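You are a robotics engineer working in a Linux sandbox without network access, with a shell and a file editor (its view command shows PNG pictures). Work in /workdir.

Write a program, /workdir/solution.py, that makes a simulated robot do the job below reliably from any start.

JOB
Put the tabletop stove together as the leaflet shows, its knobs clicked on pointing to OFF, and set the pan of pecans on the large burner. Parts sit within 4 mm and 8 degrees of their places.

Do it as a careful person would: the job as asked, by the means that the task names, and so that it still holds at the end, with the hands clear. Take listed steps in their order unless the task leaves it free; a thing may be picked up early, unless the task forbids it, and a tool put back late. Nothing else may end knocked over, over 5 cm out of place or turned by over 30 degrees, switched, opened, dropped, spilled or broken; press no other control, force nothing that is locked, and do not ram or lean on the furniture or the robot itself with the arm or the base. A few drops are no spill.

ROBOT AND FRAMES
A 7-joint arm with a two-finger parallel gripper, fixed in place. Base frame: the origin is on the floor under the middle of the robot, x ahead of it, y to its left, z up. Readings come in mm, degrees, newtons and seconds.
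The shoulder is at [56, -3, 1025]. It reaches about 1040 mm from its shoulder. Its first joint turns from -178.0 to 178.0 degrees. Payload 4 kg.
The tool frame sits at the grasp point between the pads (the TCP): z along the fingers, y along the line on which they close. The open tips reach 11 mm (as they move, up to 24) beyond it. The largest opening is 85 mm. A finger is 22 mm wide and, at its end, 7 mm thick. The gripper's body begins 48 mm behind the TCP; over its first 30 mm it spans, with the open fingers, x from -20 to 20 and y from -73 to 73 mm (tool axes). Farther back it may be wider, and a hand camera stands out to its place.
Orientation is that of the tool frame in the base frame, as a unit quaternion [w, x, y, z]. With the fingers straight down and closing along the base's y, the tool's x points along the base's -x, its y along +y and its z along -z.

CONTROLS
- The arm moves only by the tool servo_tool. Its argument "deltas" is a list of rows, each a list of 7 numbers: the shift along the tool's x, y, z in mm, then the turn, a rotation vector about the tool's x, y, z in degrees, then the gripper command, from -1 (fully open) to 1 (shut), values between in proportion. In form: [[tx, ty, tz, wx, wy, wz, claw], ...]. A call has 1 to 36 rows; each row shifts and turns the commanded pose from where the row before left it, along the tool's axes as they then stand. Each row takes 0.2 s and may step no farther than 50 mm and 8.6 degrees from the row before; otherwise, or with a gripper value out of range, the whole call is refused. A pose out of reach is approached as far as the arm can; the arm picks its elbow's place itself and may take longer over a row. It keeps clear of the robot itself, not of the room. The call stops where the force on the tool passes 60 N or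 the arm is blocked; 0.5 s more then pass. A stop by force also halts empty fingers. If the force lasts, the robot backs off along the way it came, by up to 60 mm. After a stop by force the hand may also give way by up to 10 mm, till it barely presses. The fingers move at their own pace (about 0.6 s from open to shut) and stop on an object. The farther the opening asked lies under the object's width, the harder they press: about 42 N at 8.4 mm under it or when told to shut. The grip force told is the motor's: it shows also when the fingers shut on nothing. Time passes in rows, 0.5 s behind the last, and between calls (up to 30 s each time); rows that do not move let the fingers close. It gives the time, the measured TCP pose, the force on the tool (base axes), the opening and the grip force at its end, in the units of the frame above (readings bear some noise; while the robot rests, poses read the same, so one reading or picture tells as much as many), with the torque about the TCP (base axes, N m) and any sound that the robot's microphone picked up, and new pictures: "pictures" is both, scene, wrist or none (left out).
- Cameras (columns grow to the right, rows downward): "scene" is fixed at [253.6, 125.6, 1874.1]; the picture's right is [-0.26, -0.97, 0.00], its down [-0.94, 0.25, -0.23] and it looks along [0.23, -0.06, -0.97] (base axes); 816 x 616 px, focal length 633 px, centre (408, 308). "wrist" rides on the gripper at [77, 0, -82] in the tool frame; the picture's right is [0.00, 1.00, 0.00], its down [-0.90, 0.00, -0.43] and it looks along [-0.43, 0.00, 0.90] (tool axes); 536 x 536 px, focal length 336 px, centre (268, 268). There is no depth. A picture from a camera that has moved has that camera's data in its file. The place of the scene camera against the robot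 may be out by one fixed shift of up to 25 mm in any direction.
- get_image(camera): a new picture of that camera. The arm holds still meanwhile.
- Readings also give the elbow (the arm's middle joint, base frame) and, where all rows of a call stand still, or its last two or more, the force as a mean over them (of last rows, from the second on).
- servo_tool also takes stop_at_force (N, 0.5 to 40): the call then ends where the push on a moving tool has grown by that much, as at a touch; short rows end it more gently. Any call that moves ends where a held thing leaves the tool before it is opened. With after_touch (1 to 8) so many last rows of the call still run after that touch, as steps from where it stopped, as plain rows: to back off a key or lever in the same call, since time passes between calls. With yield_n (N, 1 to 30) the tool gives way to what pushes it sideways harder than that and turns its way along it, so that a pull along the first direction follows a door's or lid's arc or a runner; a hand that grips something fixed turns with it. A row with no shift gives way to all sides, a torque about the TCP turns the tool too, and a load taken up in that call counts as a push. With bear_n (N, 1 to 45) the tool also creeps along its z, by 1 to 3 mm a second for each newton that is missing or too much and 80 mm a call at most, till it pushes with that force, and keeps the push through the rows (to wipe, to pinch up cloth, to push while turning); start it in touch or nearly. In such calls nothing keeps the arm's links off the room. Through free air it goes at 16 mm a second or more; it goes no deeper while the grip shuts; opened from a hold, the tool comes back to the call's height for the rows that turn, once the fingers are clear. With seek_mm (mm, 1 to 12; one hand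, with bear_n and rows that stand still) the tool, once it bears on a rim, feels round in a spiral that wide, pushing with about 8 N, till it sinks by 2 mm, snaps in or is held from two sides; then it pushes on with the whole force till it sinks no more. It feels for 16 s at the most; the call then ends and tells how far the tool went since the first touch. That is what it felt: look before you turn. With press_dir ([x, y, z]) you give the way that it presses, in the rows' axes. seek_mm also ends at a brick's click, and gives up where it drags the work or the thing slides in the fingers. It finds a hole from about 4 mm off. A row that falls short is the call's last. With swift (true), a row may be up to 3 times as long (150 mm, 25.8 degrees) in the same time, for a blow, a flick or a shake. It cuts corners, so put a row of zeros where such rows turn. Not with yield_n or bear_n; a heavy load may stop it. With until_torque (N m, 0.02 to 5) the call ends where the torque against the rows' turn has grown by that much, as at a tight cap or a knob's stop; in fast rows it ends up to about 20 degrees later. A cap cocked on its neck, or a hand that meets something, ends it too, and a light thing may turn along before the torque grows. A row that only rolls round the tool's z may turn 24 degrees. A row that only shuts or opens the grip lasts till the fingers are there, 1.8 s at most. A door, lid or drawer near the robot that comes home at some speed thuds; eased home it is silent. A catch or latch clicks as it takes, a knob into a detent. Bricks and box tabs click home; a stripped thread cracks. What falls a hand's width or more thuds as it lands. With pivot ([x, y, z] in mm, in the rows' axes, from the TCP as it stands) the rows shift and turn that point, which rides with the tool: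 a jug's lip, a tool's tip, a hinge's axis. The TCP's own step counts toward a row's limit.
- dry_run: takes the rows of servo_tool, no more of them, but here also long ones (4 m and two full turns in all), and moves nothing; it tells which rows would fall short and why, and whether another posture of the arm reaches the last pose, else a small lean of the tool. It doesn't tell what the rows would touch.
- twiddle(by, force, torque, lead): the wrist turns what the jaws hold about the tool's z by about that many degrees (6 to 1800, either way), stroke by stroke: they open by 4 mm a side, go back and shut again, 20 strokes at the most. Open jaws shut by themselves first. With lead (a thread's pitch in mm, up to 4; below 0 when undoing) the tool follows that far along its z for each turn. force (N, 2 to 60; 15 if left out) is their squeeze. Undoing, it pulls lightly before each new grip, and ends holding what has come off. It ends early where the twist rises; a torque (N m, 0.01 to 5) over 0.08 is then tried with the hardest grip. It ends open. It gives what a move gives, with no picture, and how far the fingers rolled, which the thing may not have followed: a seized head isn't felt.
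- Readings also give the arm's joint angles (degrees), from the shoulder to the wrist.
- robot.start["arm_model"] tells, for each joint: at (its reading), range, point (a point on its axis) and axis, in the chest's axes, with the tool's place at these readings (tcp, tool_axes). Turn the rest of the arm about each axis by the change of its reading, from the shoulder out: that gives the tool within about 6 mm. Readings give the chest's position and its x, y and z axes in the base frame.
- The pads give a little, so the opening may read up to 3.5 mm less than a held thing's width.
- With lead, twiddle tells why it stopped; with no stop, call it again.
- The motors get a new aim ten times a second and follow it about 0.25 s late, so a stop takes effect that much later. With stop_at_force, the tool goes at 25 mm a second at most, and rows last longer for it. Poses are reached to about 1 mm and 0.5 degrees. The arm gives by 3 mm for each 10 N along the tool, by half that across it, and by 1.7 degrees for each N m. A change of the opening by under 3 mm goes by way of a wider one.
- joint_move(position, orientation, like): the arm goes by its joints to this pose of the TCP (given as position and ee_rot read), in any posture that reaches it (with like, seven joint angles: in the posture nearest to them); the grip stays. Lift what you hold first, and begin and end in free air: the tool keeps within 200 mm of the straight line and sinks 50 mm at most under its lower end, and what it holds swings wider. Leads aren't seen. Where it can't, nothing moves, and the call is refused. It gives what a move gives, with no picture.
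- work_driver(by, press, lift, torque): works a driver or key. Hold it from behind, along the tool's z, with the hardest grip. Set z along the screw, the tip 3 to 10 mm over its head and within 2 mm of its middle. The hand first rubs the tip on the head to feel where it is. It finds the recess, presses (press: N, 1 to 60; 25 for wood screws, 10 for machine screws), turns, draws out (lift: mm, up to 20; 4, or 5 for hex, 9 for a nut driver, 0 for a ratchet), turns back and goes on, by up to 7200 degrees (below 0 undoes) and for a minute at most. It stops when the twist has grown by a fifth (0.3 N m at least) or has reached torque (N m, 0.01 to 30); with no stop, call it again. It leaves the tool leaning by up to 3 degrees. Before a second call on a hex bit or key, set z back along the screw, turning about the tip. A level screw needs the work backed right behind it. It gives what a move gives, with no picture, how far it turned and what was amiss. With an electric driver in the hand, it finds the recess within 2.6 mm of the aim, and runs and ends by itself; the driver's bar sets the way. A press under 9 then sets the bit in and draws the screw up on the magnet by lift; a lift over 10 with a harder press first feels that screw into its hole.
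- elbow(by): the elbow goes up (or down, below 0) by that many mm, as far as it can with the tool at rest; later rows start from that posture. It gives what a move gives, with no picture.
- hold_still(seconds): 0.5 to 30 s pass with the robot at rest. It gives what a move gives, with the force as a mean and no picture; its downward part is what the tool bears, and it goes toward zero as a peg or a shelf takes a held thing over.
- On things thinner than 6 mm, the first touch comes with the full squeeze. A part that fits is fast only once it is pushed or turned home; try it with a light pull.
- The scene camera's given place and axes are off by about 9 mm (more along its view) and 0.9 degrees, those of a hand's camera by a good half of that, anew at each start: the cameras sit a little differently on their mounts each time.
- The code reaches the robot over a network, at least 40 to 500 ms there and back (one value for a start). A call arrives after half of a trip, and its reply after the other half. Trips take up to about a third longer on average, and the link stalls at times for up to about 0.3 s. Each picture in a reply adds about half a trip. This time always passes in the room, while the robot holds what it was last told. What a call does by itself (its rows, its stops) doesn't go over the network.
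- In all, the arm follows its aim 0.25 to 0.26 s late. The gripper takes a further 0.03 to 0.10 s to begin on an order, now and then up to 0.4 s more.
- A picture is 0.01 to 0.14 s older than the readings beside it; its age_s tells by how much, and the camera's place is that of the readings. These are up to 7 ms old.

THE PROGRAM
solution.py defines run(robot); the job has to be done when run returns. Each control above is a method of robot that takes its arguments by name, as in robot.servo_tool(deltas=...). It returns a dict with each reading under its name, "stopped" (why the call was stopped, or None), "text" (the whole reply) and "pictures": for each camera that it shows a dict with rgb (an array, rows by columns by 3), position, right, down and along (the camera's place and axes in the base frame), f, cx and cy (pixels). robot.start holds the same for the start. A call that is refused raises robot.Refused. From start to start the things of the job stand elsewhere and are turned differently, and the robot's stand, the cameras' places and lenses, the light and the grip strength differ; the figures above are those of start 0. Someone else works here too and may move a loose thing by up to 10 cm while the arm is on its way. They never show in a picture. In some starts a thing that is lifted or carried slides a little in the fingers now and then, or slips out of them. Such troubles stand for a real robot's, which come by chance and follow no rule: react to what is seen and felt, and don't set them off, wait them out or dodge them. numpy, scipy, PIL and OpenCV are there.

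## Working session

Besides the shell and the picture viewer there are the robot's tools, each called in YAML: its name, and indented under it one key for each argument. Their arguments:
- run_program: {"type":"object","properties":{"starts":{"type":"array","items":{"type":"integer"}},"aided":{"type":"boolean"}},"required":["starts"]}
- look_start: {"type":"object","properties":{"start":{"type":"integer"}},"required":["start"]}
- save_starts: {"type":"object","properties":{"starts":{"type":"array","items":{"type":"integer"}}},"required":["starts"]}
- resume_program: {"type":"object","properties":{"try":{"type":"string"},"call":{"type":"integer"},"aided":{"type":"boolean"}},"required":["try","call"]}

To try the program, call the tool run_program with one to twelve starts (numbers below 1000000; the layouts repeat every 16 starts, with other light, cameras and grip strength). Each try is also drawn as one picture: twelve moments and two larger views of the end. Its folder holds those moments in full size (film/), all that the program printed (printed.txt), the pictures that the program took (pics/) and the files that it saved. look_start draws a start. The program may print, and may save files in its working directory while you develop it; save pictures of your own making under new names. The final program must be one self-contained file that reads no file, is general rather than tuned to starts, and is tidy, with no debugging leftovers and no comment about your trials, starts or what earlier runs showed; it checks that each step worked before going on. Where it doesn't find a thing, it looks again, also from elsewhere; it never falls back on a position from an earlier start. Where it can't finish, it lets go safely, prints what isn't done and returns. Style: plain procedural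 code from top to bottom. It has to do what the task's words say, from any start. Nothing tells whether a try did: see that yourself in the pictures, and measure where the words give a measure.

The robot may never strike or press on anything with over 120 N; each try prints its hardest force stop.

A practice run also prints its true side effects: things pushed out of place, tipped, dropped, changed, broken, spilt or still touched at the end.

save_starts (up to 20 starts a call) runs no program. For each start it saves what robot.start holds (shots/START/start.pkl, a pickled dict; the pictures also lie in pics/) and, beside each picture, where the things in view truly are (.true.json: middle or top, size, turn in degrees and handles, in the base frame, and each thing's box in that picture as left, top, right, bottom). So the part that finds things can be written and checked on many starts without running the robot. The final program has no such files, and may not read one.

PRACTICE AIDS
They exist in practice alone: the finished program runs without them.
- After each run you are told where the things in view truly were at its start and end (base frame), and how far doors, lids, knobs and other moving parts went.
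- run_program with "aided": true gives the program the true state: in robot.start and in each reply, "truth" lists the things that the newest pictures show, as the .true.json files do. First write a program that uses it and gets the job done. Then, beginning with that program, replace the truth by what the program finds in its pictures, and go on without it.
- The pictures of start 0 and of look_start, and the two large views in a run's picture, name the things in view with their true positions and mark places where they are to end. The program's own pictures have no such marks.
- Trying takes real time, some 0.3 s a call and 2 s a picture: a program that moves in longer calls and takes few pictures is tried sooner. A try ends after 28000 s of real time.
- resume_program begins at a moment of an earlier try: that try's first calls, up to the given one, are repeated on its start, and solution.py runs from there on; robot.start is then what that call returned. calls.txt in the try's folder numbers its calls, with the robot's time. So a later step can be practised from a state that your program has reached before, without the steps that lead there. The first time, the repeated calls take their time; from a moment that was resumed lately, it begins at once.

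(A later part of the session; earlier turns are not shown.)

View /workdir/w/mw.png

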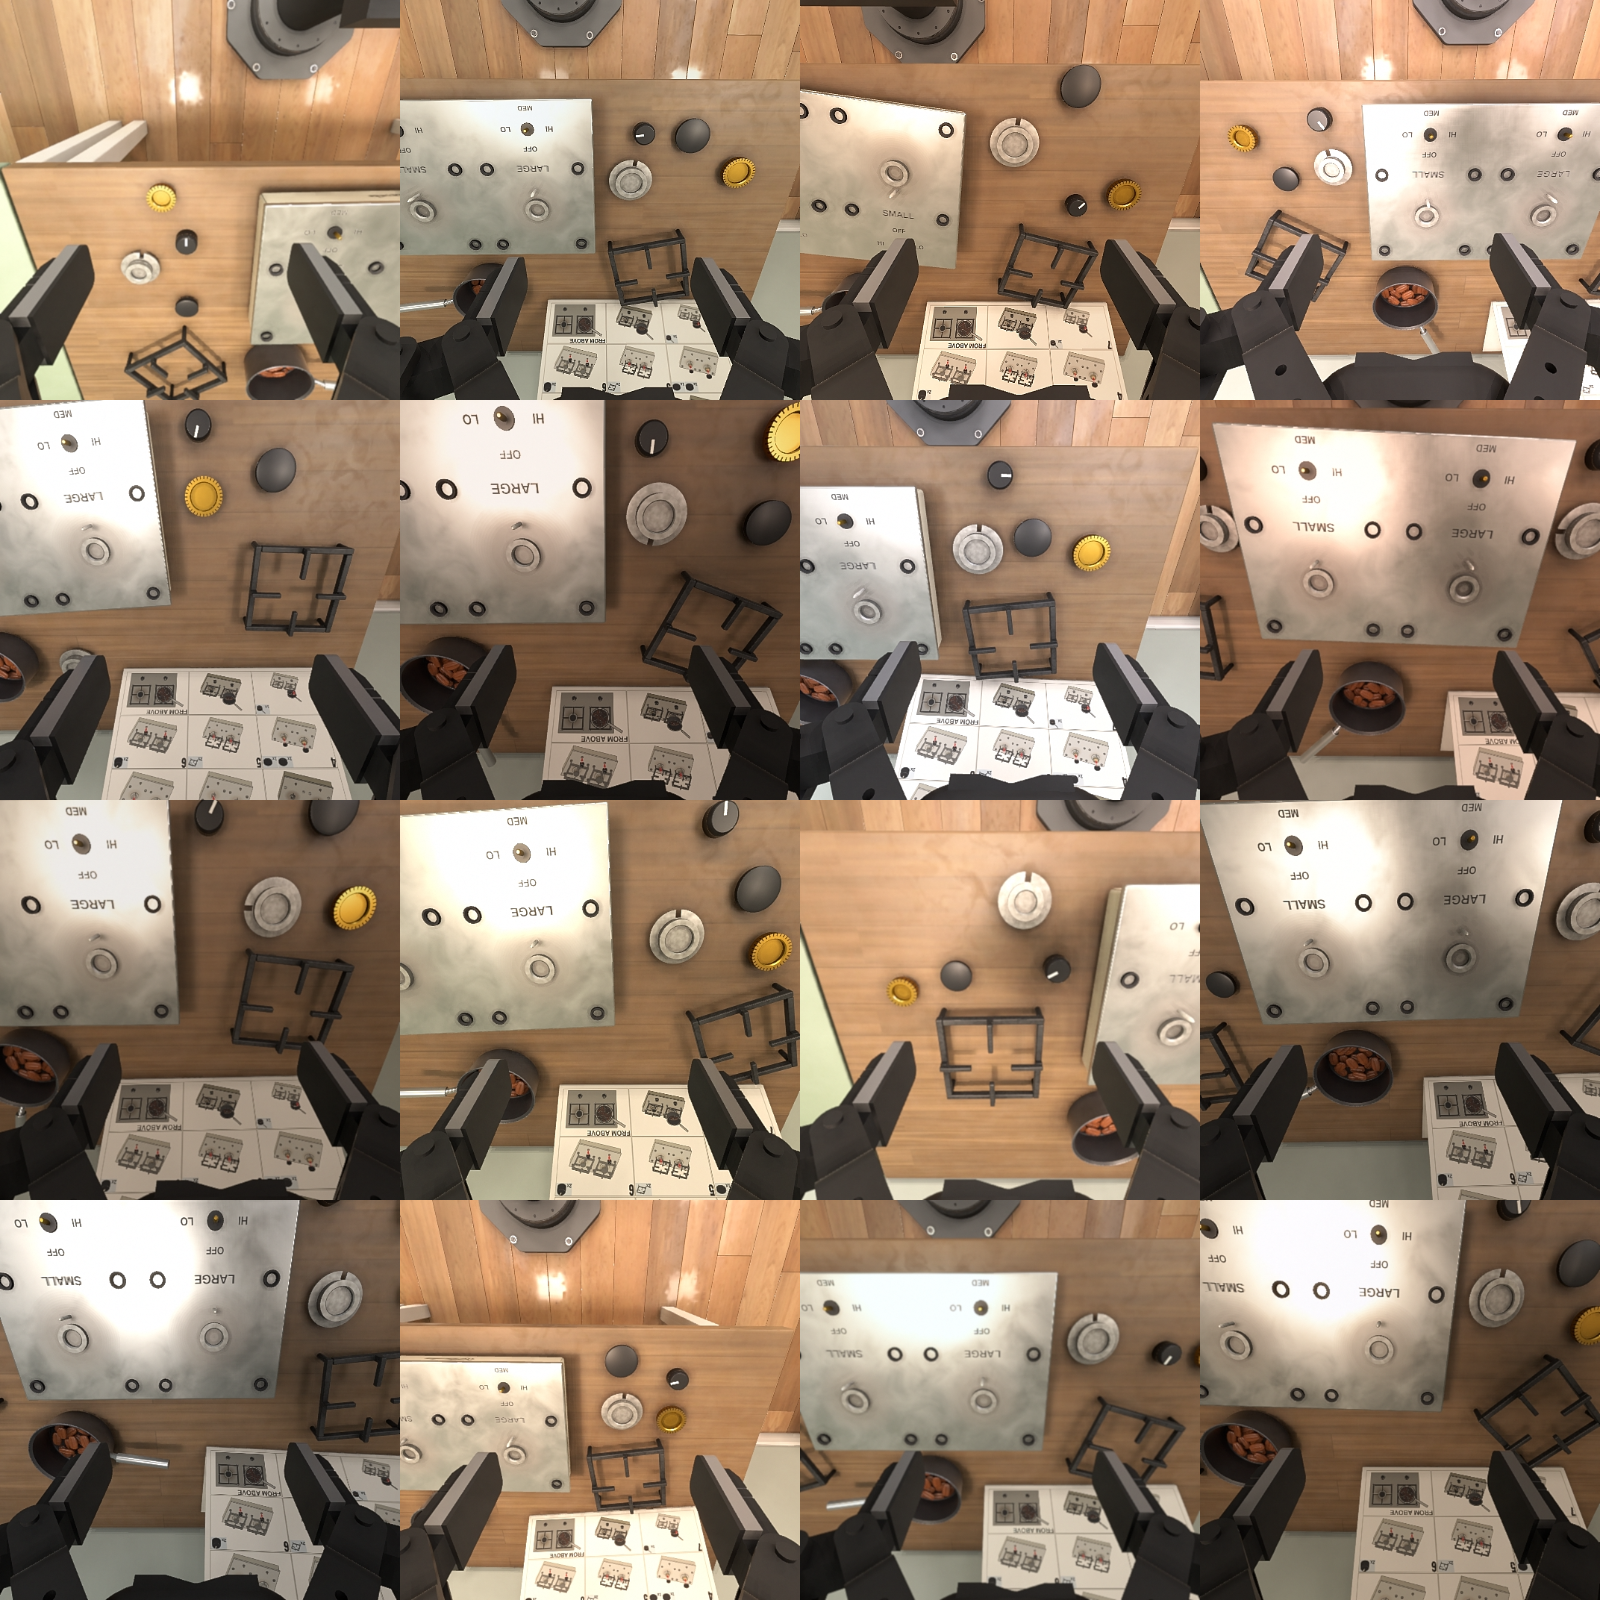

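```bash
cd /workdir; python3 -c "
import pickle, numpy as np
from scipy.spatial.transform import Rotation as Ro
np.set_printoptions(precision=3,suppress=True)
for s in range(16):
    d=pickle.load(open(f'shots/{s}/start.pkl','rb'))
    w=d['pictures']['wrist']; q=d['ee_rot']
    R=Ro.from_quat([*q[1:],q[0]]).as_matrix()
    print(s,q,R.T@(np.array(w['position'])-d['position']),R.T@w['right'],R.T@w['along'],np.degrees(np.arcsin(-(R.T@w['along'])[0])).round(1),w['f'],d['joint angles'])
print(w.keys())
"; ls runs/*/pics; cat runs/002_start2/pics/*.json
```

```text
0 [0.0, 0.0, 1.0, 0.0] [ 76.3  -0.3 -81.3] [-0.001  1.     0.002] [-0.43  -0.002  0.903] 25.5 335.5 [-54.2, 15.2, 0.3, 92.9, -0.1, 71.9, -125.5]
1 [0.0, 0.0, 1.0, 0.0] [ 76.8  -0.6 -81.5] [-0.001  1.     0.001] [-0.43  -0.001  0.903] 25.5 335.5 [-5.0, 15.3, -35.5, 80.0, 8.8, 87.4, 150.1]
2 [0.0, 0.0, 1.0, 0.0] [ 76.1   0.  -81.7] [-0.002  1.     0.   ] [-0.431 -0.001  0.902] 25.5 335.5 [45.3, 12.4, -1.0, 84.6, 0.2, 82.9, 133.7]
3 [0.0, 0.0, 1.0, 0.0] [ 77.1   0.6 -81.9] [ 0.001  1.    -0.   ] [-0.43   0.001  0.903] 25.5 335.5 [-21.4, 19.7, 24.2, 75.1, -8.0, 86.8, -135.2]
4 [0.0, 0.001, 1.0, 0.0] [ 76.599  -0.653 -81.6  ] [0.002 1.    0.   ] [-0.43   0.001  0.903] 25.5 335.5 [-24.5, 24.6, -68.9, 80.3, 22.9, 90.3, 137.6]
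5 [0.0, 0.001, 1.0, 0.0] [ 76.299  -0.653 -81.8  ] [-0.001  1.    -0.   ] [-0.431 -0.     0.902] 25.5 335.5 [-25.0, 28.6, -53.5, 85.7, 23.2, 77.4, 149.8]
6 [0.0, 0.001, 1.0, 0.0] [ 77.101   0.346 -81.5  ] [0. 1. 0.] [-0.429 -0.     0.904] 25.4 335.5 [3.5, 16.5, -34.5, 86.1, 9.4, 80.4, 141.5]
7 [0.0, 0.0, 1.0, 0.0] [ 77.6   1.1 -81.6] [-0.001  1.     0.   ] [-0.431 -0.001  0.902] 25.5 335.5 [125.6, -50.5, 75.0, 93.4, 49.1, 99.3, 132.1]
8 [0.0, 0.0, 1.0, 0.0] [ 76.5  -0.2 -81.7] [ 0.     1.    -0.002] [-0.431  0.002  0.902] 25.5 335.5 [37.0, 26.0, -2.5, 71.9, 1.1, 82.1, 140.6]
9 [0.0, 0.0, 1.0, 0.0] [ 76.4  -0.7 -81.6] [-0.002  1.    -0.   ] [-0.429 -0.001  0.903] 25.4 335.5 [-31.5, 23.1, -66.9, 90.7, 21.5, 80.5, 142.6]
10 [0.0, 0.0, 1.0, 0.0] [ 76.5   0.5 -81.6] [-0.  1. -0.] [-0.43   0.     0.903] 25.5 335.5 [-48.0, 23.4, 0.5, 83.7, -0.2, 73.0, -131.5]
11 [0.001, 0.001, 1.0, 0.0] [ 76.839   0.746 -81.554] [ 0.001  1.    -0.001] [-0.43   0.002  0.903] 25.5 335.5 [122.7, -40.8, 78.8, 94.1, 40.0, 94.0, 136.0]
12 [0.0, 0.001, 1.0, 0.0] [ 77.8    -0.156 -81.5  ] [-0.  1. -0.] [-0.431  0.     0.902] 25.6 335.5 [-46.6, 38.4, -91.6, 84.3, 38.6, 95.5, 138.8]
13 [0.0, 0.001, 1.0, 0.0] [ 77.2     0.146 -81.6  ] [0.001 1.    0.001] [-0.429 -0.     0.903] 25.4 335.5 [26.3, 13.6, -11.6, 78.6, 2.7, 88.0, 142.2]
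14 [0.0, 0.0, 1.0, 0.0] [ 76.1   0.2 -81.7] [0. 1. 0.] [-0.428  0.     0.904] 25.4 335.5 [-19.5, 23.0, -62.1, 85.1, 20.4, 84.0, 137.1]
15 [0.0, 0.0, 1.0, 0.0] [ 76.9   0.7 -81.7] [-0.     1.    -0.002] [-0.43   0.002  0.903] 25.5 335.5 [-34.6, 22.7, -63.6, 85.0, 20.3, 84.8, 151.0]
dict_keys(['position', 'right', 'down', 'along', 'f', 'cx', 'cy', 'age_s', 'rgb'])
000_scene.json
000_scene.png
000_wrist.json
000_wrist.png
{"position": [274.0, 395.6, 1852.4], "right": [-0.8978, -0.4405, 0.0], "down": [-0.4154, 0.8467, -0.3326], "along": [0.1465, -0.2986, -0.9431], "f": 499.2, "cx": 408.0, "cy": 308.0, "age_s": 0.087}{"position": [262.3, 290.6, 1169.1], "right": [0.0016, 1.0, -0.0002], "down": [0.9025, -0.0014, 0.4308], "along": [0.4308, -0.0009, -0.9025], "f": 335.5, "cx": 268.0, "cy": 268.0, "age_s": 0.041}
```

View /workdir/runs/002_start2/pics/000_scene.png

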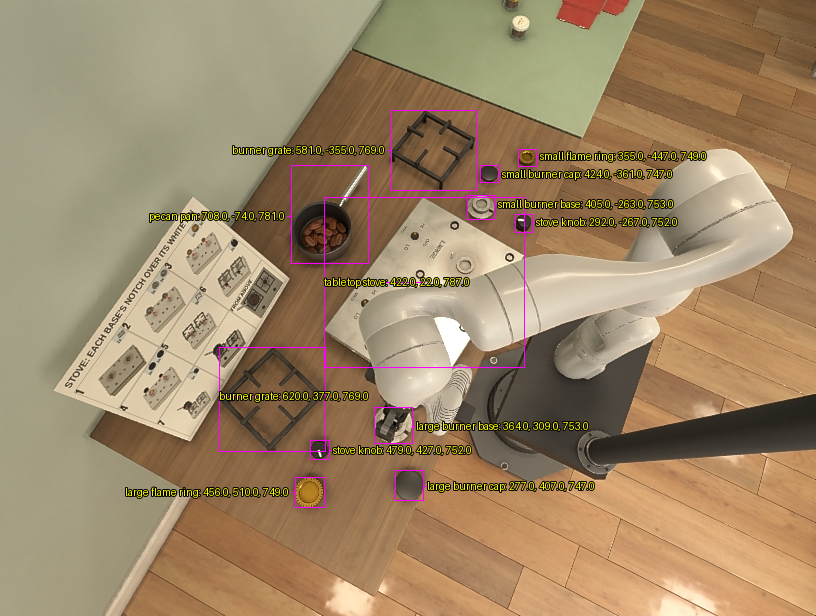

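```bash
cd /workdir; cat > lib0.py <<'EOF'
import numpy as np, cv2, pickle, os
from scipy.spatial.transform import Rotation as Ro
np.set_printoptions(precision=2,suppress=True,linewidth=200)
S={}
def rot_of(r):
    q=r['ee_rot']; return Ro.from_quat([q[1],q[2],q[3],q[0]]).as_matrix()
def tool(yaw,pitch=0,roll=0):
    a=np.radians(yaw)
    R=np.array([[np.cos(a),np.sin(a),0],[np.sin(a),-np.cos(a),0],[0,0,-1]])
    return R@Ro.from_euler('y',pitch,degrees=True).as_matrix()@Ro.from_euler('x',roll,degrees=True).as_matrix()
def init(robot):
    S['robot']=robot; S['last']=robot.start; S['grip']=-1; S['log']=[]
    R=rot_of(robot.start); p=robot.start['position']
    az=np.degrees(np.arctan2(p[1],p[0]-60)); y=np.degrees(np.arctan2(R[1,0],R[0,0]))
    j=robot.start['joint angles'][6]
    S['yaw']=y+360*round((az+j-y)/360); S['pitch']=np.degrees(np.arcsin(-R[2,0]*-1)); S['roll']=0
def move(p,yaw=None,pitch=0,roll=0,step=45,grip=None,hold=0,**kw):
    r=S['last']; p0=np.array(r['position']); R0=rot_of(r); p=np.array(p,float)
    if yaw is None: yaw=S['yaw']
    if grip is not None: S['grip']=grip
    n=int(max(1,np.ceil(np.linalg.norm(p-p0)/step),np.ceil(np.linalg.norm([yaw-S['yaw'],pitch-S['pitch'],roll-S['roll']])/8)))
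    rows=[]; pc,Rc=p0,R0
    for i in range(1,n+1):
        u=i/n; pi=p0+(p-p0)*u; Ri=tool(S['yaw']+(yaw-S['yaw'])*u,S['pitch']+(pitch-S['pitch'])*u,S['roll']+(roll-S['roll'])*u)
        w=Ro.from_matrix(Rc.T@Ri).as_rotvec(degrees=True)
        if np.linalg.norm(w)>8.5: w*=8.5/np.linalg.norm(w); Ri=Rc@Ro.from_rotvec(w,degrees=True).as_matrix()
        rows.append([*(Rc.T@(pi-pc)),*w,S['grip']]); pc,Rc=pi,Ri
    rows+=[[0,0,0,0,0,0,S['grip']]]*hold
    rows=[[float(v) for v in x] for x in rows]
    while rows:
        k=dict(kw) if len(rows)<=36 else {}
        r=S['robot'].servo_tool(deltas=rows[:36],**k); rows=rows[36:]
    S.update(last=r,yaw=yaw,pitch=pitch,roll=roll)
    print('move',p,round(yaw,1),'err',np.array(r['position'])-p,Ro.from_matrix(tool(yaw,pitch,roll).T@rot_of(r)).as_rotvec(degrees=True),'F',r['contact_force'],'op',r['opening'],r['stopped'],r['joint angles'])
    return r
def snap(cam='wrist',tag=''):
    r=S['robot'].get_image(camera=cam)
    S['log'].append(dict(tag=tag,pic=r['pictures'][cam],position=S['last']['position'],ee_rot=S['last']['ee_rot'],truth=r.get('truth'),opening=S['last']['opening']))
    return r
def view(c,d,yaw,tilt=0,tag=''):
    R=tool(yaw,25.5-tilt)
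    along=R@np.array([-.43,0,.903]); cam=np.array(c)-along*d
    move(cam-R@np.array([77,0,-82]),yaw,25.5-tilt,hold=2)
    return snap(tag=tag)
def dump(): pickle.dump(S['log'],open('log.pkl','wb'))
EOF
cat > solution.py <<'EOF'
exec(open('/workdir/lib0.py').read())
def run(robot):
    init(robot); print(os.getcwd(), S['yaw'], S['pitch'])
    T={t['name']:t for t in robot.start['truth']}
    print(T.keys())
    c=np.array(T['tabletop stove']['centre']); c[2]=810
    move([c[0],c[1],1100],0)
    r=view(c,330,0); print(r.keys()); print(r['text'])
    view(c+[0,100,0],200,0)
    view(c+[30,100,0],150,0,25)
    view(c+[-90,100,0],135,0,0)
    view(c+[-90,100,0],135,0,25)
    view(c+[-90,100,0],150,90,45)
    view(c+[30,100,0],150,90,45)
    snap('scene')
    for n in ['large burner base','large flame ring','large burner cap','stove knob']:
        c=np.array(T[n]['centre'])
        move([c[0],c[1],950],0)
        view(c,140,0)
        view(c,160,0,45)
        move([c[0],c[1],950],0)
    dump()
EOF
```

```text
(no output)
```

run_program:
  starts: [6]
  aided: true

```text
start 6: the program ran to its end; ended at 60 s after 40 calls; force stops 0; side effects: none; picture: runs/003_start6/film.png
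truly, at the start (base frame, mm): tabletop stove middle [486.0, -115.0, 787.0], turned -90.0 degrees; large burner base middle [443.0, 156.0, 753.0], turned -95.0 degrees; large flame ring middle [446.0, 340.0, 749.0], turned 125.0 degrees; large burner cap middle [423.0, 244.0, 747.0], turned -99.0 degrees; burner grate middle [607.0, 215.0, 769.0], turned -173.0 degrees; small burner base middle [472.0, -447.0, 753.0], turned -70.0 degrees; small flame ring middle [482.0, -550.0, 749.0], turned 76.0 degrees; small burner cap middle [348.0, -432.0, 747.0], turned -69.0 degrees; burner grate middle [642.0, -570.0, 769.0], turned 76.0 degrees; pecan pan middle [792.0, -197.0, 781.0], turned -1.0 degrees; stove knob middle [333.0, 192.0, 752.0], turned -1.0 degrees; stove knob middle [366.0, -593.0, 752.0], turned 69.0 degrees
truly, at the end (base frame, mm): tabletop stove middle [486.0, -115.0, 787.0], turned -90.0 degrees; large burner base middle [443.0, 156.0, 753.0], turned -95.0 degrees; large flame ring middle [446.0, 340.0, 749.0], turned 125.0 degrees; large burner cap middle [423.0, 244.0, 747.0], turned -99.0 degrees; burner grate middle [607.0, 215.0, 769.0], turned -173.0 degrees; small burner base middle [472.0, -447.0, 753.0], turned -70.0 degrees; small flame ring middle [482.0, -550.0, 749.0], turned 76.0 degrees; small burner cap middle [348.0, -432.0, 747.0], turned -69.0 degrees; burner grate middle [642.0, -570.0, 769.0], turned 76.0 degrees; pecan pan middle [792.0, -197.0, 781.0], turned -1.0 degrees; stove knob middle [333.0, 192.0, 752.0], turned -1.0 degrees; stove knob middle [366.0, -593.0, 752.0], turned 69.0 degrees
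0.7, 29.2, 45.7, 51.4]
move [516.    -8.94 864.56] 90 err [-0.1  -1.86 -0.86] [-0.31 -0.21  0.13] F [0.6, 0.2, 0.5] op 85.2 None [8.1, 34.5, -5.1, 99.4, 27.9, 53.8, 59.4]
move [443. 156. 950.] 0 err [0.3 1.4 1.3] [0.23 0.11 0.23] F [1.1, 0.6, -0.1] op 85.2 None [25.5, 19.8, 4.6, 100.9, -2.0, 59.3, -20.3]
move [408.71 156.   785.86] 0 err [-0.71 -1.7  -0.96] [ 0.19 -0.21 -0.31] F [0.7, -0.5, 0.7] op 85.2 None [57.0, 35.5, 29.6, 141.3, 9.9, -14.7, -45.0]
move [456.13 156.   814.63] 0 err [-0.13  1.8   1.67] [-0.23  0.16  0.04] F [-0.3, 0.1, 0.0] op 85.2 None [10.7, 45.4, -11.4, 88.6, 1.9, 65.0, -21.2]
move [443. 156. 950.] 0 err [ 0.5 -1.8 -0.9] [0.11 0.11 0.  ] F [0.3, 0.6, -0.5] op 85.2 None [13.3, 20.5, -11.3, 100.7, 4.5, 59.1, -26.2]
move [446. 340. 950.] 0 err [0.5 0.3 0.1] [-0.11 -0.23  0.11] F [0.1, 0.4, -0.4] op 85.2 None [34.1, 33.2, -11.9, 79.7, 6.9, 68.0, -46.8]
move [411.71 340.   781.86] 0 err [0.69 0.3  0.34] [-0.05 -0.21  0.22] F [0.0, 0.2, 0.3] op 85.2 None [70.1, 41.0, 18.8, 115.1, 38.2, 14.3, -93.6]
move [459.13 340.   810.63] 0 err [-1.13  0.5  -0.03] [ 0.07  0.05 -0.25] F [0.4, 0.3, -0.4] op 85.2 None [23.3, 56.5, -22.9, 67.9, 7.0, 73.5, -41.7]
move [446. 340. 950.] 0 err [-0.6  0.2  0.9] [-0.11  0.    0.11] F [0.0, 1.0, -0.4] op 85.2 None [29.6, 33.9, -20.0, 79.8, 12.0, 68.4, -50.9]
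move [423. 244. 950.] 0 err [0.5 0.3 0. ] [0.   0.11 0.11] F [-0.3, -0.5, -0.1] op 85.2 None [18.4, 24.6, -22.0, 95.7, 10.3, 61.5, -43.5]
move [388.71 244.   779.86] 0 err [ 0.29  0.7  -0.86] [ 0.22 -0.21  0.05] F [-0.6, 0.3, -0.6] op 85.2 None [78.1, 40.5, 37.7, 132.8, 47.3, -5.5, -98.9]
move [436.13 244.   808.63] 0 err [-0.23 -0.8   0.97] [-0.17  0.27 -0.32] F [-0.4, 0.1, 1.0] op 85.2 None [9.7, 51.1, -30.9, 85.2, 14.3, 65.8, -41.2]
move [423. 244. 950.] 0 err [-1.2  1.3  0.4] [0.11 0.34 0.34] F [0.9, 1.4, -0.5] op 85.2 None [12.3, 26.0, -31.4, 95.8, 15.1, 62.1, -48.4]
move [ 366. -593.  950.] 0 err [ 5.3 -0.5  4.1] [-0.34 -0.34 -0.23] F [-0.2, -0.3, 1.1] op 85.2 None [-64.7, 58.3, -10.8, 29.3, 9.6, 92.8, 59.7]
move [ 331.71 -593.    784.86] 0 err [-0.91  0.3  -1.56] [-0.19  0.04  0.31] F [0.7, -0.2, -0.5] op 85.2 None [-88.8, 60.7, -25.4, 68.3, -3.8, 47.4, 79.1]
move [ 379.13 -593.    813.63] 0 err [-0.63  1.    0.97] [-0.02  0.16 -0.11] F [-0.3, 0.9, -0.2] op 85.2 None [-54.6, 78.4, 0.7, 12.0, 15.4, 100.6, 56.3]
move [ 366. -593.  950.] 0 err [ 1.1 -0.1  0.1] [ 0.23 -0.34 -0.46] F [0.1, -0.4, -0.2] op 85.2 None [-64.4, 58.1, -7.5, 30.1, 6.6, 92.4, 61.0]
```

```bash
cd /workdir; ls runs/003_start6 runs/003_start6/pics | head -60; head -c 2500 runs/003_start6/printed.txt; cat > mos.py <<'EOF'
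import sys,cv2,numpy as np,glob
def mosaic(ims,cols,size=None):
    if size: ims=[cv2.resize(i,(size,int(size*i.shape[0]/i.shape[1])),interpolation=cv2.INTER_AREA if size<i.shape[1] else cv2.INTER_CUBIC) for i in ims]
    h=max(i.shape[0] for i in ims); w=max(i.shape[1] for i in ims)
    rows=-(-len(ims)//cols); out=np.zeros((rows*h,cols*w,3),np.uint8)
    for k,i in enumerate(ims):
        if i.ndim==2: i=cv2.cvtColor(i,cv2.COLOR_GRAY2BGR)
        out[k//cols*h:k//cols*h+i.shape[0],k%cols*w:k%cols*w+i.shape[1]]=i
    return out
if __name__=='__main__':
    out,cols,size=sys.argv[1],int(sys.argv[2]),int(sys.argv[3])
    ims=[]
    for f in sys.argv[4:]:
        i=cv2.imread(f); cv2.putText(i,f.split('/')[-1][:3],(5,22),0,.8,(0,0,255),2); ims.append(i)
    cv2.imwrite(out,mosaic(ims,cols,size))
EOF
python3 mos.py w/a.png 3 536 $(ls runs/003_start6/pics/*wrist.png | sed -n 2,7p)
```

```text
runs/003_start6:
calls.txt
film
film.png
log.pkl
pics
printed.txt
solution.py

runs/003_start6/pics:
000_scene.json
000_scene.png
000_wrist.json
000_wrist.png
004_wrist.json
004_wrist.png
006_wrist.json
006_wrist.png
009_wrist.json
009_wrist.png
011_wrist.json
011_wrist.png
013_wrist.json
013_wrist.png
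016_wrist.json
016_wrist.png
018_wrist.json
018_wrist.png
019_scene.json
019_scene.png
023_wrist.json
023_wrist.png
025_wrist.json
025_wrist.png
030_wrist.json
030_wrist.png
033_wrist.json
033_wrist.png
038_wrist.json
038_wrist.png
040_wrist.json
040_wrist.png
045_wrist.json
045_wrist.png
047_wrist.json
047_wrist.png
/workdir/runs/003_start6 179.88540847917102 0.0
dict_keys(['tabletop stove', 'large burner base', 'large flame ring', 'large burner cap', 'burner grate', 'small burner base', 'small flame ring', 'small burner cap', 'pecan pan', 'stove knob'])
move [ 486. -115. 1100.] 0 err [ 0.5  0.3 -0.2] [ 0.34 -0.11  0.11] F [0.8, -0.1, -0.8] op 85.2 None [-11.9, 17.7, 5.2, 75.3, -1.9, 87.2, 16.9]
move [ 451.59 -115.   1032.89] 0 err [-0.39 -0.5   0.71] [-0.23 -0.07 -0.52] F [-0.9, 0.0, -0.7] op 85.2 None [-17.9, -0.5, 6.1, 115.5, -14.6, 42.4, 33.4]
dict_keys(['stopped', 'text', 'taken', 'truth', 'pictures'])
taken
move [451.67 -15.   902.87] 0 err [-0.37 -0.4  -0.27] [-0.05  0.27  0.22] F [0.0, -0.2, -0.3] op 85.2 None [-3.3, 10.4, 0.5, 134.5, -10.8, 9.4, 13.9]
move [503.03 -15.   863.34] 0 err [1.17 0.5  0.16] [ 0.   -0.04 -0.23] F [-0.7, 0.0, 0.1] op 85.2 None [2.9, 30.3, 7.1, 103.0, -5.0, 46.5, 6.8]
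move [361.72 -15.   837.86] 0 err [26.38 -1.    4.94] [-0.16 -4.77  0.2 ] F [1.8, 0.2, -0.6] op 85.2 None [-8.5, 16.2, -5.1, 144.7, -10.5, -1.6, 14.2]
move [376.7  -15.   849.74] 0 err [-0.1   1.2  -0.64] [ 0.    0.07 -0.11] F [0.4, -0.1, 0.6] op 85.2 None [2.8, 19.5, 7.0, 127.3, -4.3, 32.8, 7.5]
move [396.    -8.94 864.56] 90 err [0.2  0.14 0.64] [ 0.24  0.2  -0.04] F [-0.6, 0.6, 0.5] op 85.2 None [11.5, 23.3, -5.0, 120.7, 29.2, 45.7, 51.4]
move [516.    -8.94 864.56] 90 err [-0.1  -1.86 -0.86] [-0.31 -0.21  0.13] F [0.6, 0.2, 0.5] op 85.2 None [8.1, 34.5, -5.1, 99.4, 27.9, 53.8, 59.4]
move [443. 156. 950.] 0 err [0.3 1.4 1.3] [0.23 0.11 0.23] F [1.1, 0.6, -0.1] op 85.2 None [25.5, 19.8, 4.6, 100.9, -2.0, 59.3, -20.3]
move [408.71 156.   785.86] 0 err [-0.71 -1.7  -0.96] [ 0.19 -0.21 -0.31] F [0.7, -0.5, 0.7] op 85.2 None [57.0, 35.5, 29.6, 141.3, 9.9, -14.7, -45.0]
move [456.13 156.   814.63] 0 err [-0.13  1.8   1.67] [-0.23  0.16  0.04] F [-0.3, 0.1, 0.0] op 85.2 None [10.7, 45.4, -11.4, 88.6, 1.9, 65.0, -21.2]
move [443. 156. 950.] 0 err [ 0.5 -1.8 -0.9] [0.11 0.11 0.  ] F [0.3, 0.6, -0.5] op 85.2 None [13.3, 20.5, -11.3, 100.7, 4.5, 59.1, -26.2]
move [446. 340. 950.] 0 err [0.5 0.3 0.1] [-0.11 -0.23  0.11] F [0.1, 0.4, -0.4] op 85.2 None [34.1, 33.2, -11.9, 79.7, 6.9, 68.0, -46.8]
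move [411.71 340.   781.86] 0 err [0.69 0.3  0.34] [-0.05 -0.21  0.22] F [0.0, 0.2, 0.3] op 85.2 None [70.1, 41.0, 18.8, 115.1, 38.2, 14.3, -93.6]
move [459.13 340.   810.63] 0 err [-1.13  0.5  -0.03] [ 0.07  0.05 -0.25] F [0.4, 0.3, -0.4] op 85.2 None [23.3, 56.5, -22.9, 67.9, 7.0, 73.5, 
```

View /workdir/w/a.png

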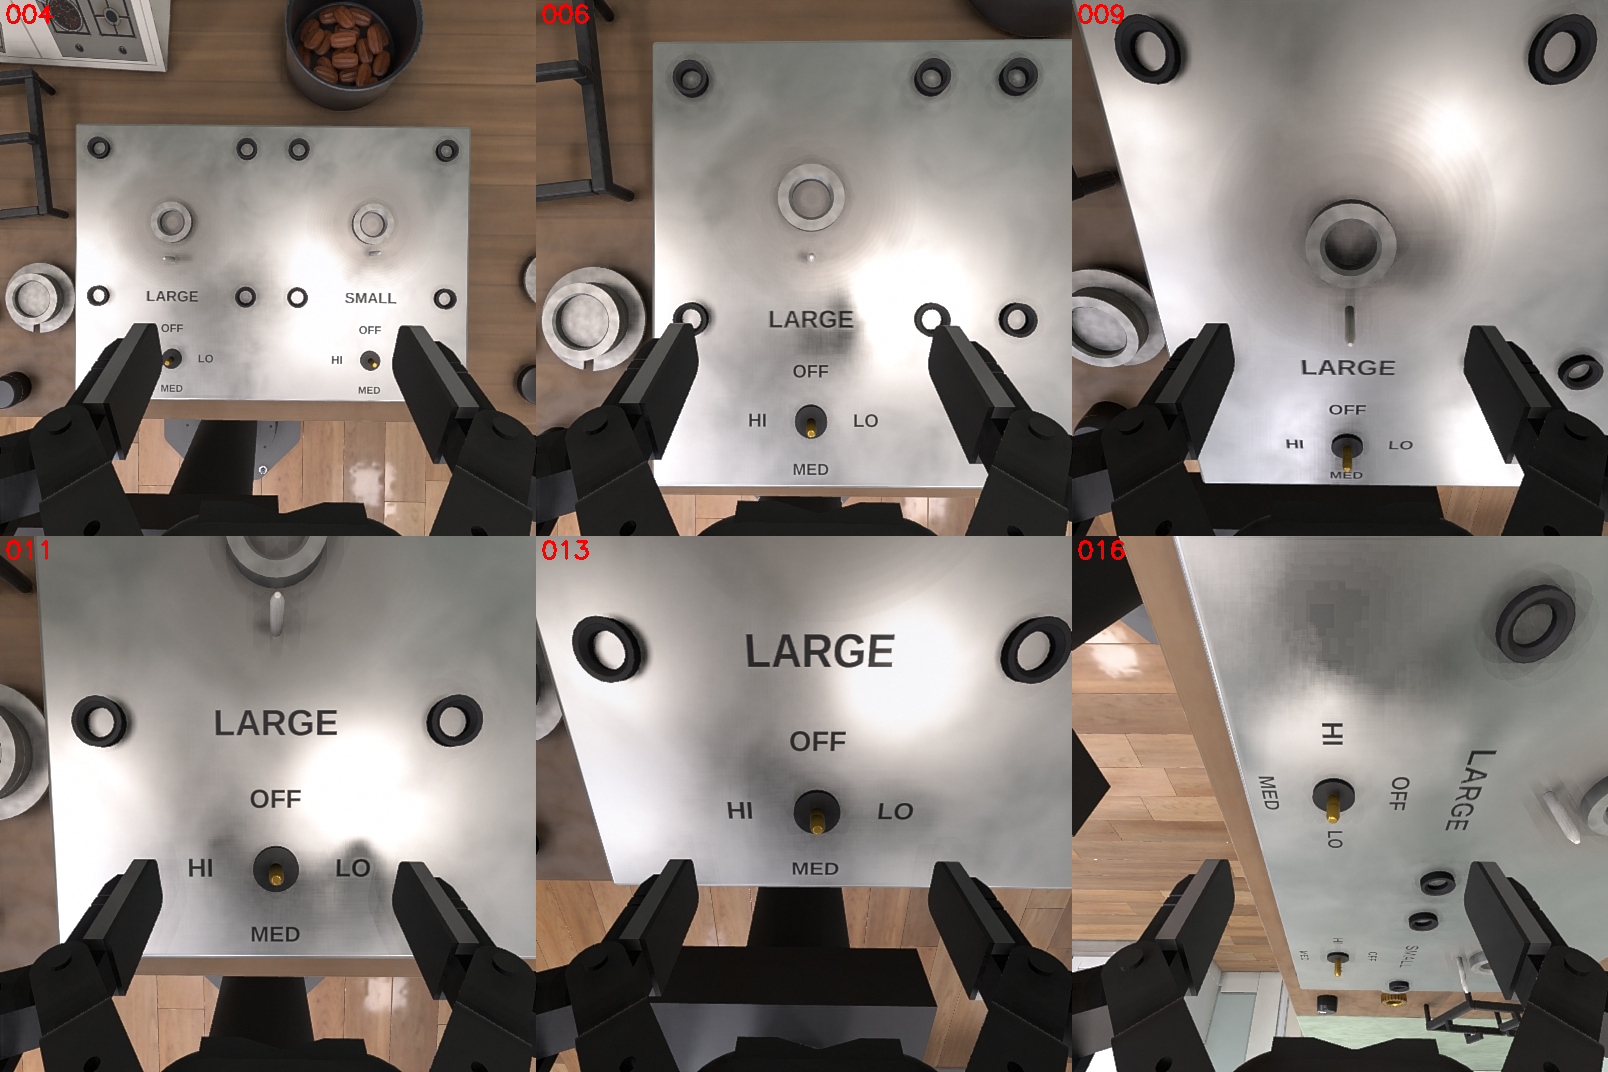

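```bash
cd /workdir; python3 - <<'EOF'
import cv2,numpy as np
from mos import mosaic
P='runs/003_start6/pics/%03d_wrist.png'
def crop(n,x,y,r,s=400): 
    return cv2.resize(cv2.imread(P%n)[y-r:y+r,x-r:x+r],(s,s),interpolation=cv2.INTER_CUBIC)
ims=[crop(11,276,336,35),crop(13,281,282,35),crop(16,261,265,35),crop(18,268,268,130)]
for n in [23,25,30,33,38,40,45,47]: ims.append(crop(n,272,268,120 if n<26 else 95 if n<41 else 70))
cv2.imwrite('w/a.png',mosaic(ims,4))
EOF
```

```text
(no output)
```

View /workdir/w/a.png

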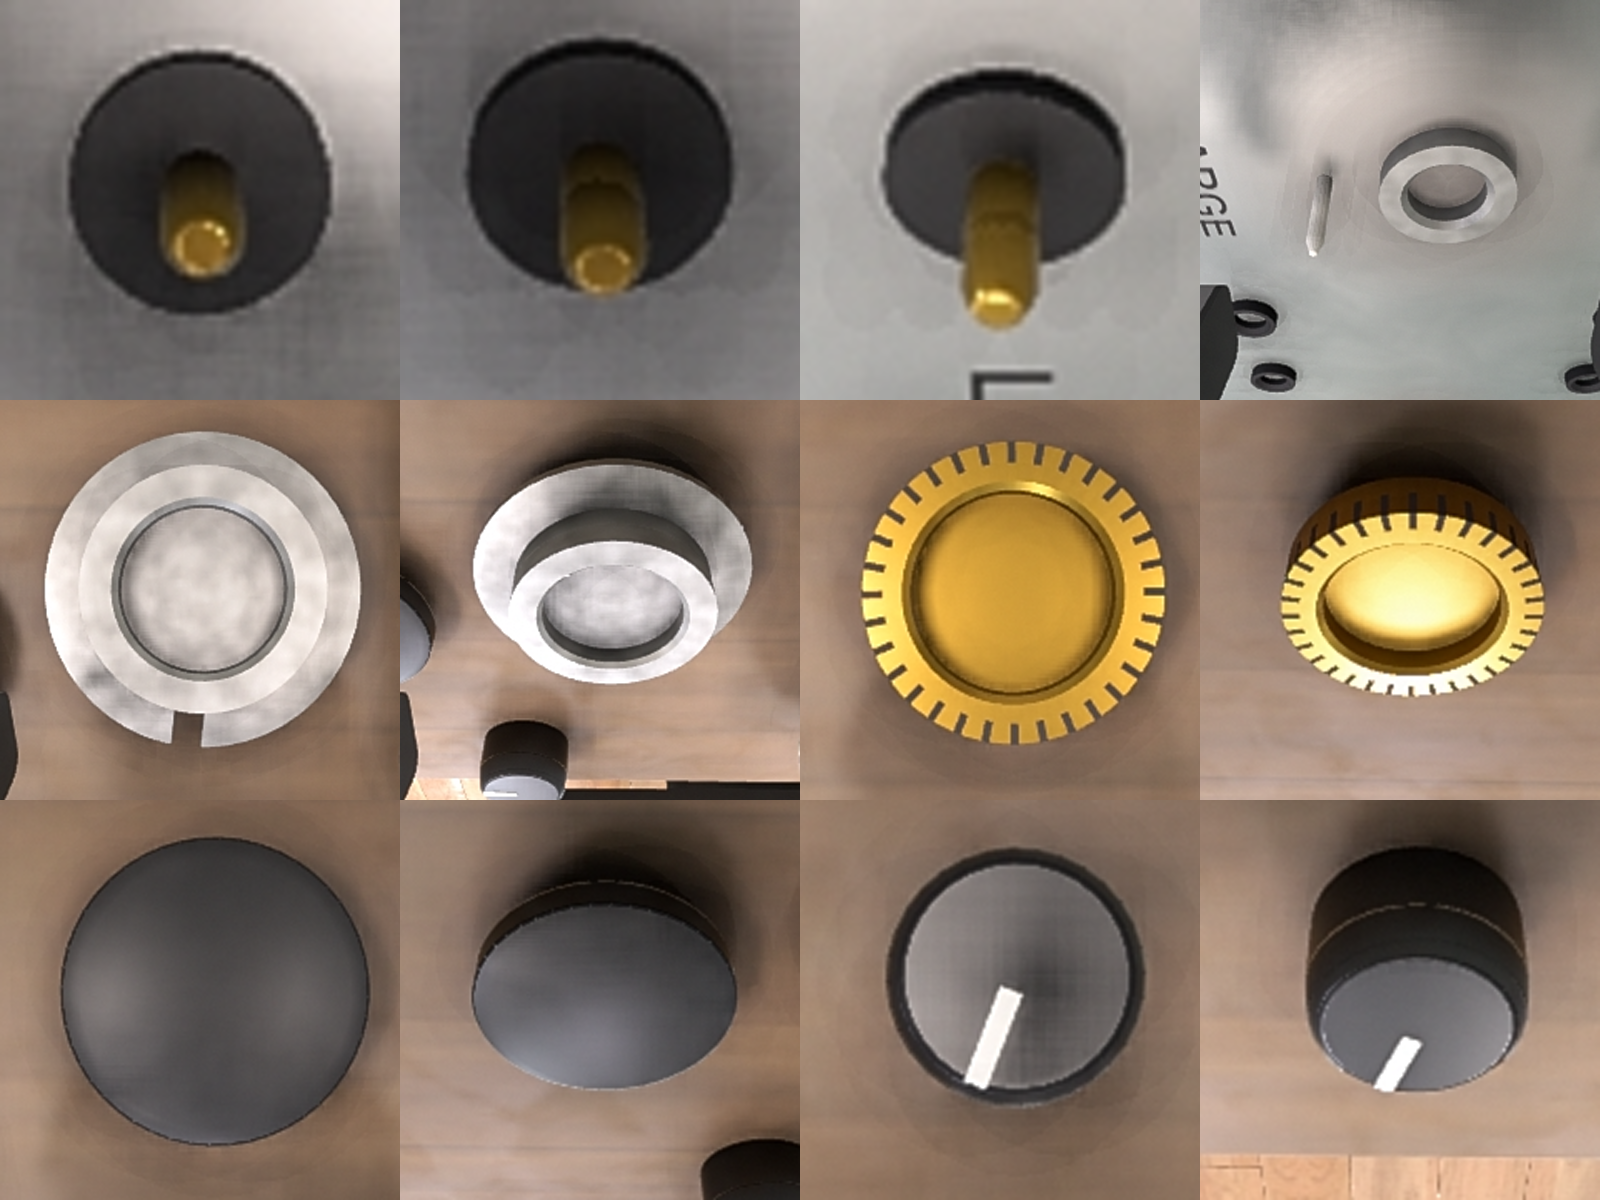

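```bash
cd /workdir; python3 - <<'EOF'
exec(open('lib0.py').read())
L=pickle.load(open('runs/003_start6/log.pkl','rb'))
for l in L[:10]:
    w=l['pic']; R=rot_of(l)
    print(R.T@(np.array(w['position'])-l['position']),(R.T@w['right']*1000),(R.T@w['along']*1000),w['age_s'])
import json
for s in range(16):
    print(s,[t['tilt'] for t in json.load(open(f'shots/{s}/pics/000_scene.true.json'))['things']],end='; ')
EOF
cat > solution.py <<'EOF'
exec(open('/workdir/lib0.py').read())
def run(robot):
    init(robot)
    T={t['name']:t for t in robot.start['truth']}
    G=[t for t in robot.start['truth'] if 'grate' in t['name']]
    c=np.array(T['tabletop stove']['centre']); c[2]=803
    r=robot.joint_move(position=[480,-40,1100],orientation=[0,1,0,0],like=[0,15,0,80,0,85,0]); print(r['text'])
    S.update(last=r,yaw=0)
    view(c,330,0,10)
    view(c,330,90,20)
    view(c,330,-90,20)
    view(c,280,130,35)
    view(c,280,-130,35)
    view(c,280,0,45)
    view(c,280,45,-15)
    view(c,200,-45,0)
    move([c[0],c[1],1050],0)
    g=np.array(G[1]['centre'])
    move([g[0]-50,g[1],1000],0)
    y=(G[1]['yaw']+45)%90-45
    view(g,200,y,0)
    view(g,230,y+90,45)
    view(g,230,y+45,45)
    move([g[0]-50,g[1],1000],0)
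    g=np.array(T['pecan pan']['centre'])
    view(g+[-30,0,0],300,0,0)
    view(g,260,90,50)
    view(g,260,-90,30)
    move([g[0]-200,g[1],1050],0)
    view([c[0]+390,c[1]+290,870],330,0,-25)
    # servo tests
    move([c[0]+30,c[1]-330,900],0)
    p=np.array([c[0]+230,c[1]-250,800])
    move(p+[0,0,100],0); move(p,0)
    for d in [[0,0,0],[0,0,0],[.5,0,0],[.5,0,0],[.5,0,0],[.5,0,0],[0,.5,0],[0,.5,0],[0,.5,0],[0,-1,0],[0,-1,0],[-1,0,0],[-1,0,0],[0,0,1],[0,0,1],[0,0,-1]]:
        r=robot.servo_tool(deltas=[d+[0,0,0,-1]]); print(d,r['position'],r['ee_rot'],r['t'])
    S['last']=r
    for gr in [-1,-.6,-.3,0,.3,.6,.9,1]:
        r=move(p,0,grip=gr,hold=4)
        snap()
        r=move([p[0],p[1],735],0,step=2,stop_at_force=3)
        print('TOUCH',gr,r['opening'],r['position'],r['contact_force'],r['stopped'])
    print(r['text'])
    move(p+[0,0,100],0)
    dump()
EOF
```

```text
[ 76.67  -0.67 -81.59] [  -1.62 1000.04   -0.53] [-432.34   -0.24  901.75] 0.019
[ 76.59  -0.63 -81.84] [  -0.72 1000.01    0.33] [-430.92   -0.62  902.4 ] 0.028
[ 76.76  -0.69 -81.59] [  -1.9 1000.     0. ] [-431.13   -0.81  902.38] 0.023
[ 76.59  -0.85 -81.46] [  -0.14 1000.01   -1.07] [-432.1     0.92  901.73] 0.025
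[ 76.92  -0.55 -81.33] [  -0.69 1000.     -0.7 ] [-432.04    0.34  901.82] 0.04
[ 77.48  -0.29 -81.91] [  -1.25 1000.02    1.83] [-431.01   -2.13  902.36] 0.05
[ 77.38  -0.25 -81.69] [   1.   1000.      2.42] [-430.64   -1.7   902.52] 0.032
[-469.78 -297.16 -887.19] [-939.47   62.02  336.96] [339.92 291.53 894.16] 0.023
[ 76.56  -0.55 -81.72] [  -0.62 1000.01   -0.78] [-431.87    0.41  901.95] 0.031
[ 76.84  -0.63 -81.23] [  -0.71 1000.01    0.3 ] [-432.91   -0.66  901.43] 0.049
0 [0, 0, 0, 0, 0, 0, 0, 0, 0, 0, 0, 0]; 1 [0, 0, 0, 0, 0, 0, 0, 0, 0, 0, 0, 0]; 2 [0, 0, 0, 0, 0, 0, 0, 0, 0, 0, 0, 0]; 3 [0, 0, 0, 0, 0, 0, 0, 0, 0, 0, 0, 0]; 4 [0, 0, 0, 0, 0, 0, 0, 0, 0, 0, 0, 0]; 5 [0, 0, 0, 0, 0, 0, 0, 0, 0, 0, 0, 0, 0]; 6 [0, 0, 0, 0, 0, 0, 0, 0, 0, 0, 0, 0]; 7 [0, 0, 0, 0, 0, 0, 0, 0, 0, 0, 0, 0]; 8 [0, 0, 0, 0, 0, 0, 0, 0, 0, 0, 0, 0, 0]; 9 [0, 0, 0, 0, 0, 0, 0, 0, 0, 0, 0, 0]; 10 [0, 0, 0, 0, 0, 0, 0, 0, 0, 0, 0, 0]; 11 [0, 0, 0, 0, 0, 0, 0, 0, 0, 0, 0, 0]; 12 [0, 0, 0, 0, 0, 0, 0, 0, 0, 0, 0]; 13 [0, 0, 0, 0, 0, 0, 0, 0, 0, 0, 0, 0]; 14 [0, 0, 0, 0, 0, 0, 0, 0, 0, 0, 0, 0]; 15 [0, 0, 0, 0, 0, 0, 0, 0, 0, 0, 0, 0]; 
```

run_program:
  starts: [7]
  aided: true

```text
start 7: the program ran to its end; ended at 149 s after 79 calls; force stops 0; side effects: none; picture: runs/004_start7/film.png
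truly, at the start (base frame, mm): tabletop stove middle [469.0, -36.0, 787.0], turned -92.0 degrees; large burner base middle [447.0, 246.0, 753.0], turned -2.0 degrees; large flame ring middle [471.0, 419.0, 749.0], turned -139.0 degrees; large burner cap middle [379.0, 367.0, 747.0], turned -102.0 degrees; burner grate middle [640.0, 387.0, 769.0], turned -144.0 degrees; small burner base middle [445.0, -302.0, 753.0], turned -94.0 degrees; small flame ring middle [427.0, -419.0, 749.0], turned -12.0 degrees; small burner cap middle [335.0, -438.0, 747.0], turned -15.0 degrees; burner grate middle [623.0, -420.0, 769.0], turned 172.0 degrees; pecan pan middle [799.0, -128.0, 781.0], turned -47.0 degrees; stove knob middle [346.0, 241.0, 752.0], turned 28.0 degrees; stove knob middle [362.0, -312.0, 752.0], turned 45.0 degrees
truly, at the end (base frame, mm): tabletop stove middle [469.0, -36.0, 787.0], turned -92.0 degrees; large burner base middle [447.0, 246.0, 753.0], turned -2.0 degrees; large flame ring middle [471.0, 419.0, 749.0], turned -139.0 degrees; large burner cap middle [379.0, 367.0, 747.0], turned -102.0 degrees; burner grate middle [640.0, 387.0, 769.0], turned -144.0 degrees; small burner base middle [445.0, -302.0, 753.0], turned -94.0 degrees; small flame ring middle [427.0, -419.0, 749.0], turned -12.0 degrees; small burner cap middle [335.0, -438.0, 747.0], turned -15.0 degrees; burner grate middle [623.0, -420.0, 769.0], turned 172.0 degrees; pecan pan middle [799.0, -128.0, 781.0], turned -47.0 degrees; stove knob middle [346.0, 241.0, 752.0], turned 28.0 degrees; stove knob middle [362.0, -312.0, 752.0], turned 45.0 degrees
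2, 34.3, -36.1, 81.4, 35.7]
move [ 699. -286.  735.] 0 err [ 0.   0.6 29.2] [ 0.34 -0.11 -0.11] F [0.4, 0.7, 0.7] op 17.1 stopped in row 21: the force on the tool changed by as much as was asked; the commanded pose now lies on the row's line, as far along as the tool got [-15.0, 73.2, 37.1, 35.5, -36.3, 78.3, 36.1]
TOUCH 0.6 17.1 [699.0, -285.4, 764.2] [0.4, 0.7, 0.7] stopped in row 21: the force on the tool changed by as much as was asked; the commanded pose now lies on the row's line, as far along as the tool got
move [ 699. -286.  800.] 0 err [-1.4 -1.1 -0.6] [-0.23 -0.11 -0.11] F [-0.6, -0.4, -1.3] op 4.9 None [-15.1, 70.6, 37.2, 34.7, -35.1, 81.1, 35.6]
move [ 699. -286.  735.] 0 err [ 0.4  0.1 29.1] [0.23 0.11 0.23] F [0.3, 0.8, 1.2] op 4.9 stopped in row 20: the force on the tool changed by as much as was asked; the commanded pose now lies on the row's line, as far along as the tool got [-15.2, 72.9, 36.1, 36.0, -35.5, 77.6, 35.8]
TOUCH 0.9 4.9 [699.4, -285.9, 764.1] [0.3, 0.8, 1.2] stopped in row 20: the force on the tool changed by as much as was asked; the commanded pose now lies on the row's line, as far along as the tool got
move [ 699. -286.  800.] 0 err [ 1.  -0.1 -2.5] [0.   0.11 0.23] F [0.2, 0.6, 0.0] op 0.0 None [-15.5, 70.8, 36.2, 34.1, -34.4, 81.0, 34.9]
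move [ 699. -286.  735.] 0 err [-0.4 -0.5 28.8] [ 0.    0.11 -0.34] F [-0.5, 0.6, 0.8] op 0.0 stopped in row 21: the force on the tool changed by as much as was asked; the commanded pose now lies on the row's line, as far along as the tool got [-15.3, 72.7, 35.2, 36.3, -34.4, 77.2, 36.1]
TOUCH 1 0.0 [698.6, -286.5, 763.8] [-0.5, 0.6, 0.8] stopped in row 21: the force on the tool changed by as much as was asked; the commanded pose now lies on the row's line, as far along as the tool got
t: 147.4
position: [698.6, -286.5, 763.8]
ee_rot: [0.0, 1.0, 0.003, 0.001]
contact_force: [-0.5, 0.6, 0.8]
wrist_torque: [0.02, -0.02, 0.0]
opening: 0.0
grasp_force: 17.1
joint angles: [-15.3, 72.7, 35.2, 36.3, -34.4, 77.2, 36.1]
elbow: [447.1, -114.8, 1146.8]
joints allow a turn about the tool's z of: [220.0, -150.0]
chest position: [-0.0, -0.3, 1024.9]
chest axes: [[1.0, 0.0, 0.0], [0.0, 1.0, 0.0], [0.0, 0.0, 1.0]]
stopped in row 21: the force on the tool changed by as much as was asked; the commanded pose now lies on the row's line, as far along as the tool got
move [ 699. -286.  900.] 0 err [ 1.5 -0.2  1.6] [0.   0.   0.23] F [-1.3, -0.1, -0.9] op 0.0 None [-19.2, 67.7, 34.6, 19.3, -31.9, 96.1, 29.8]
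```

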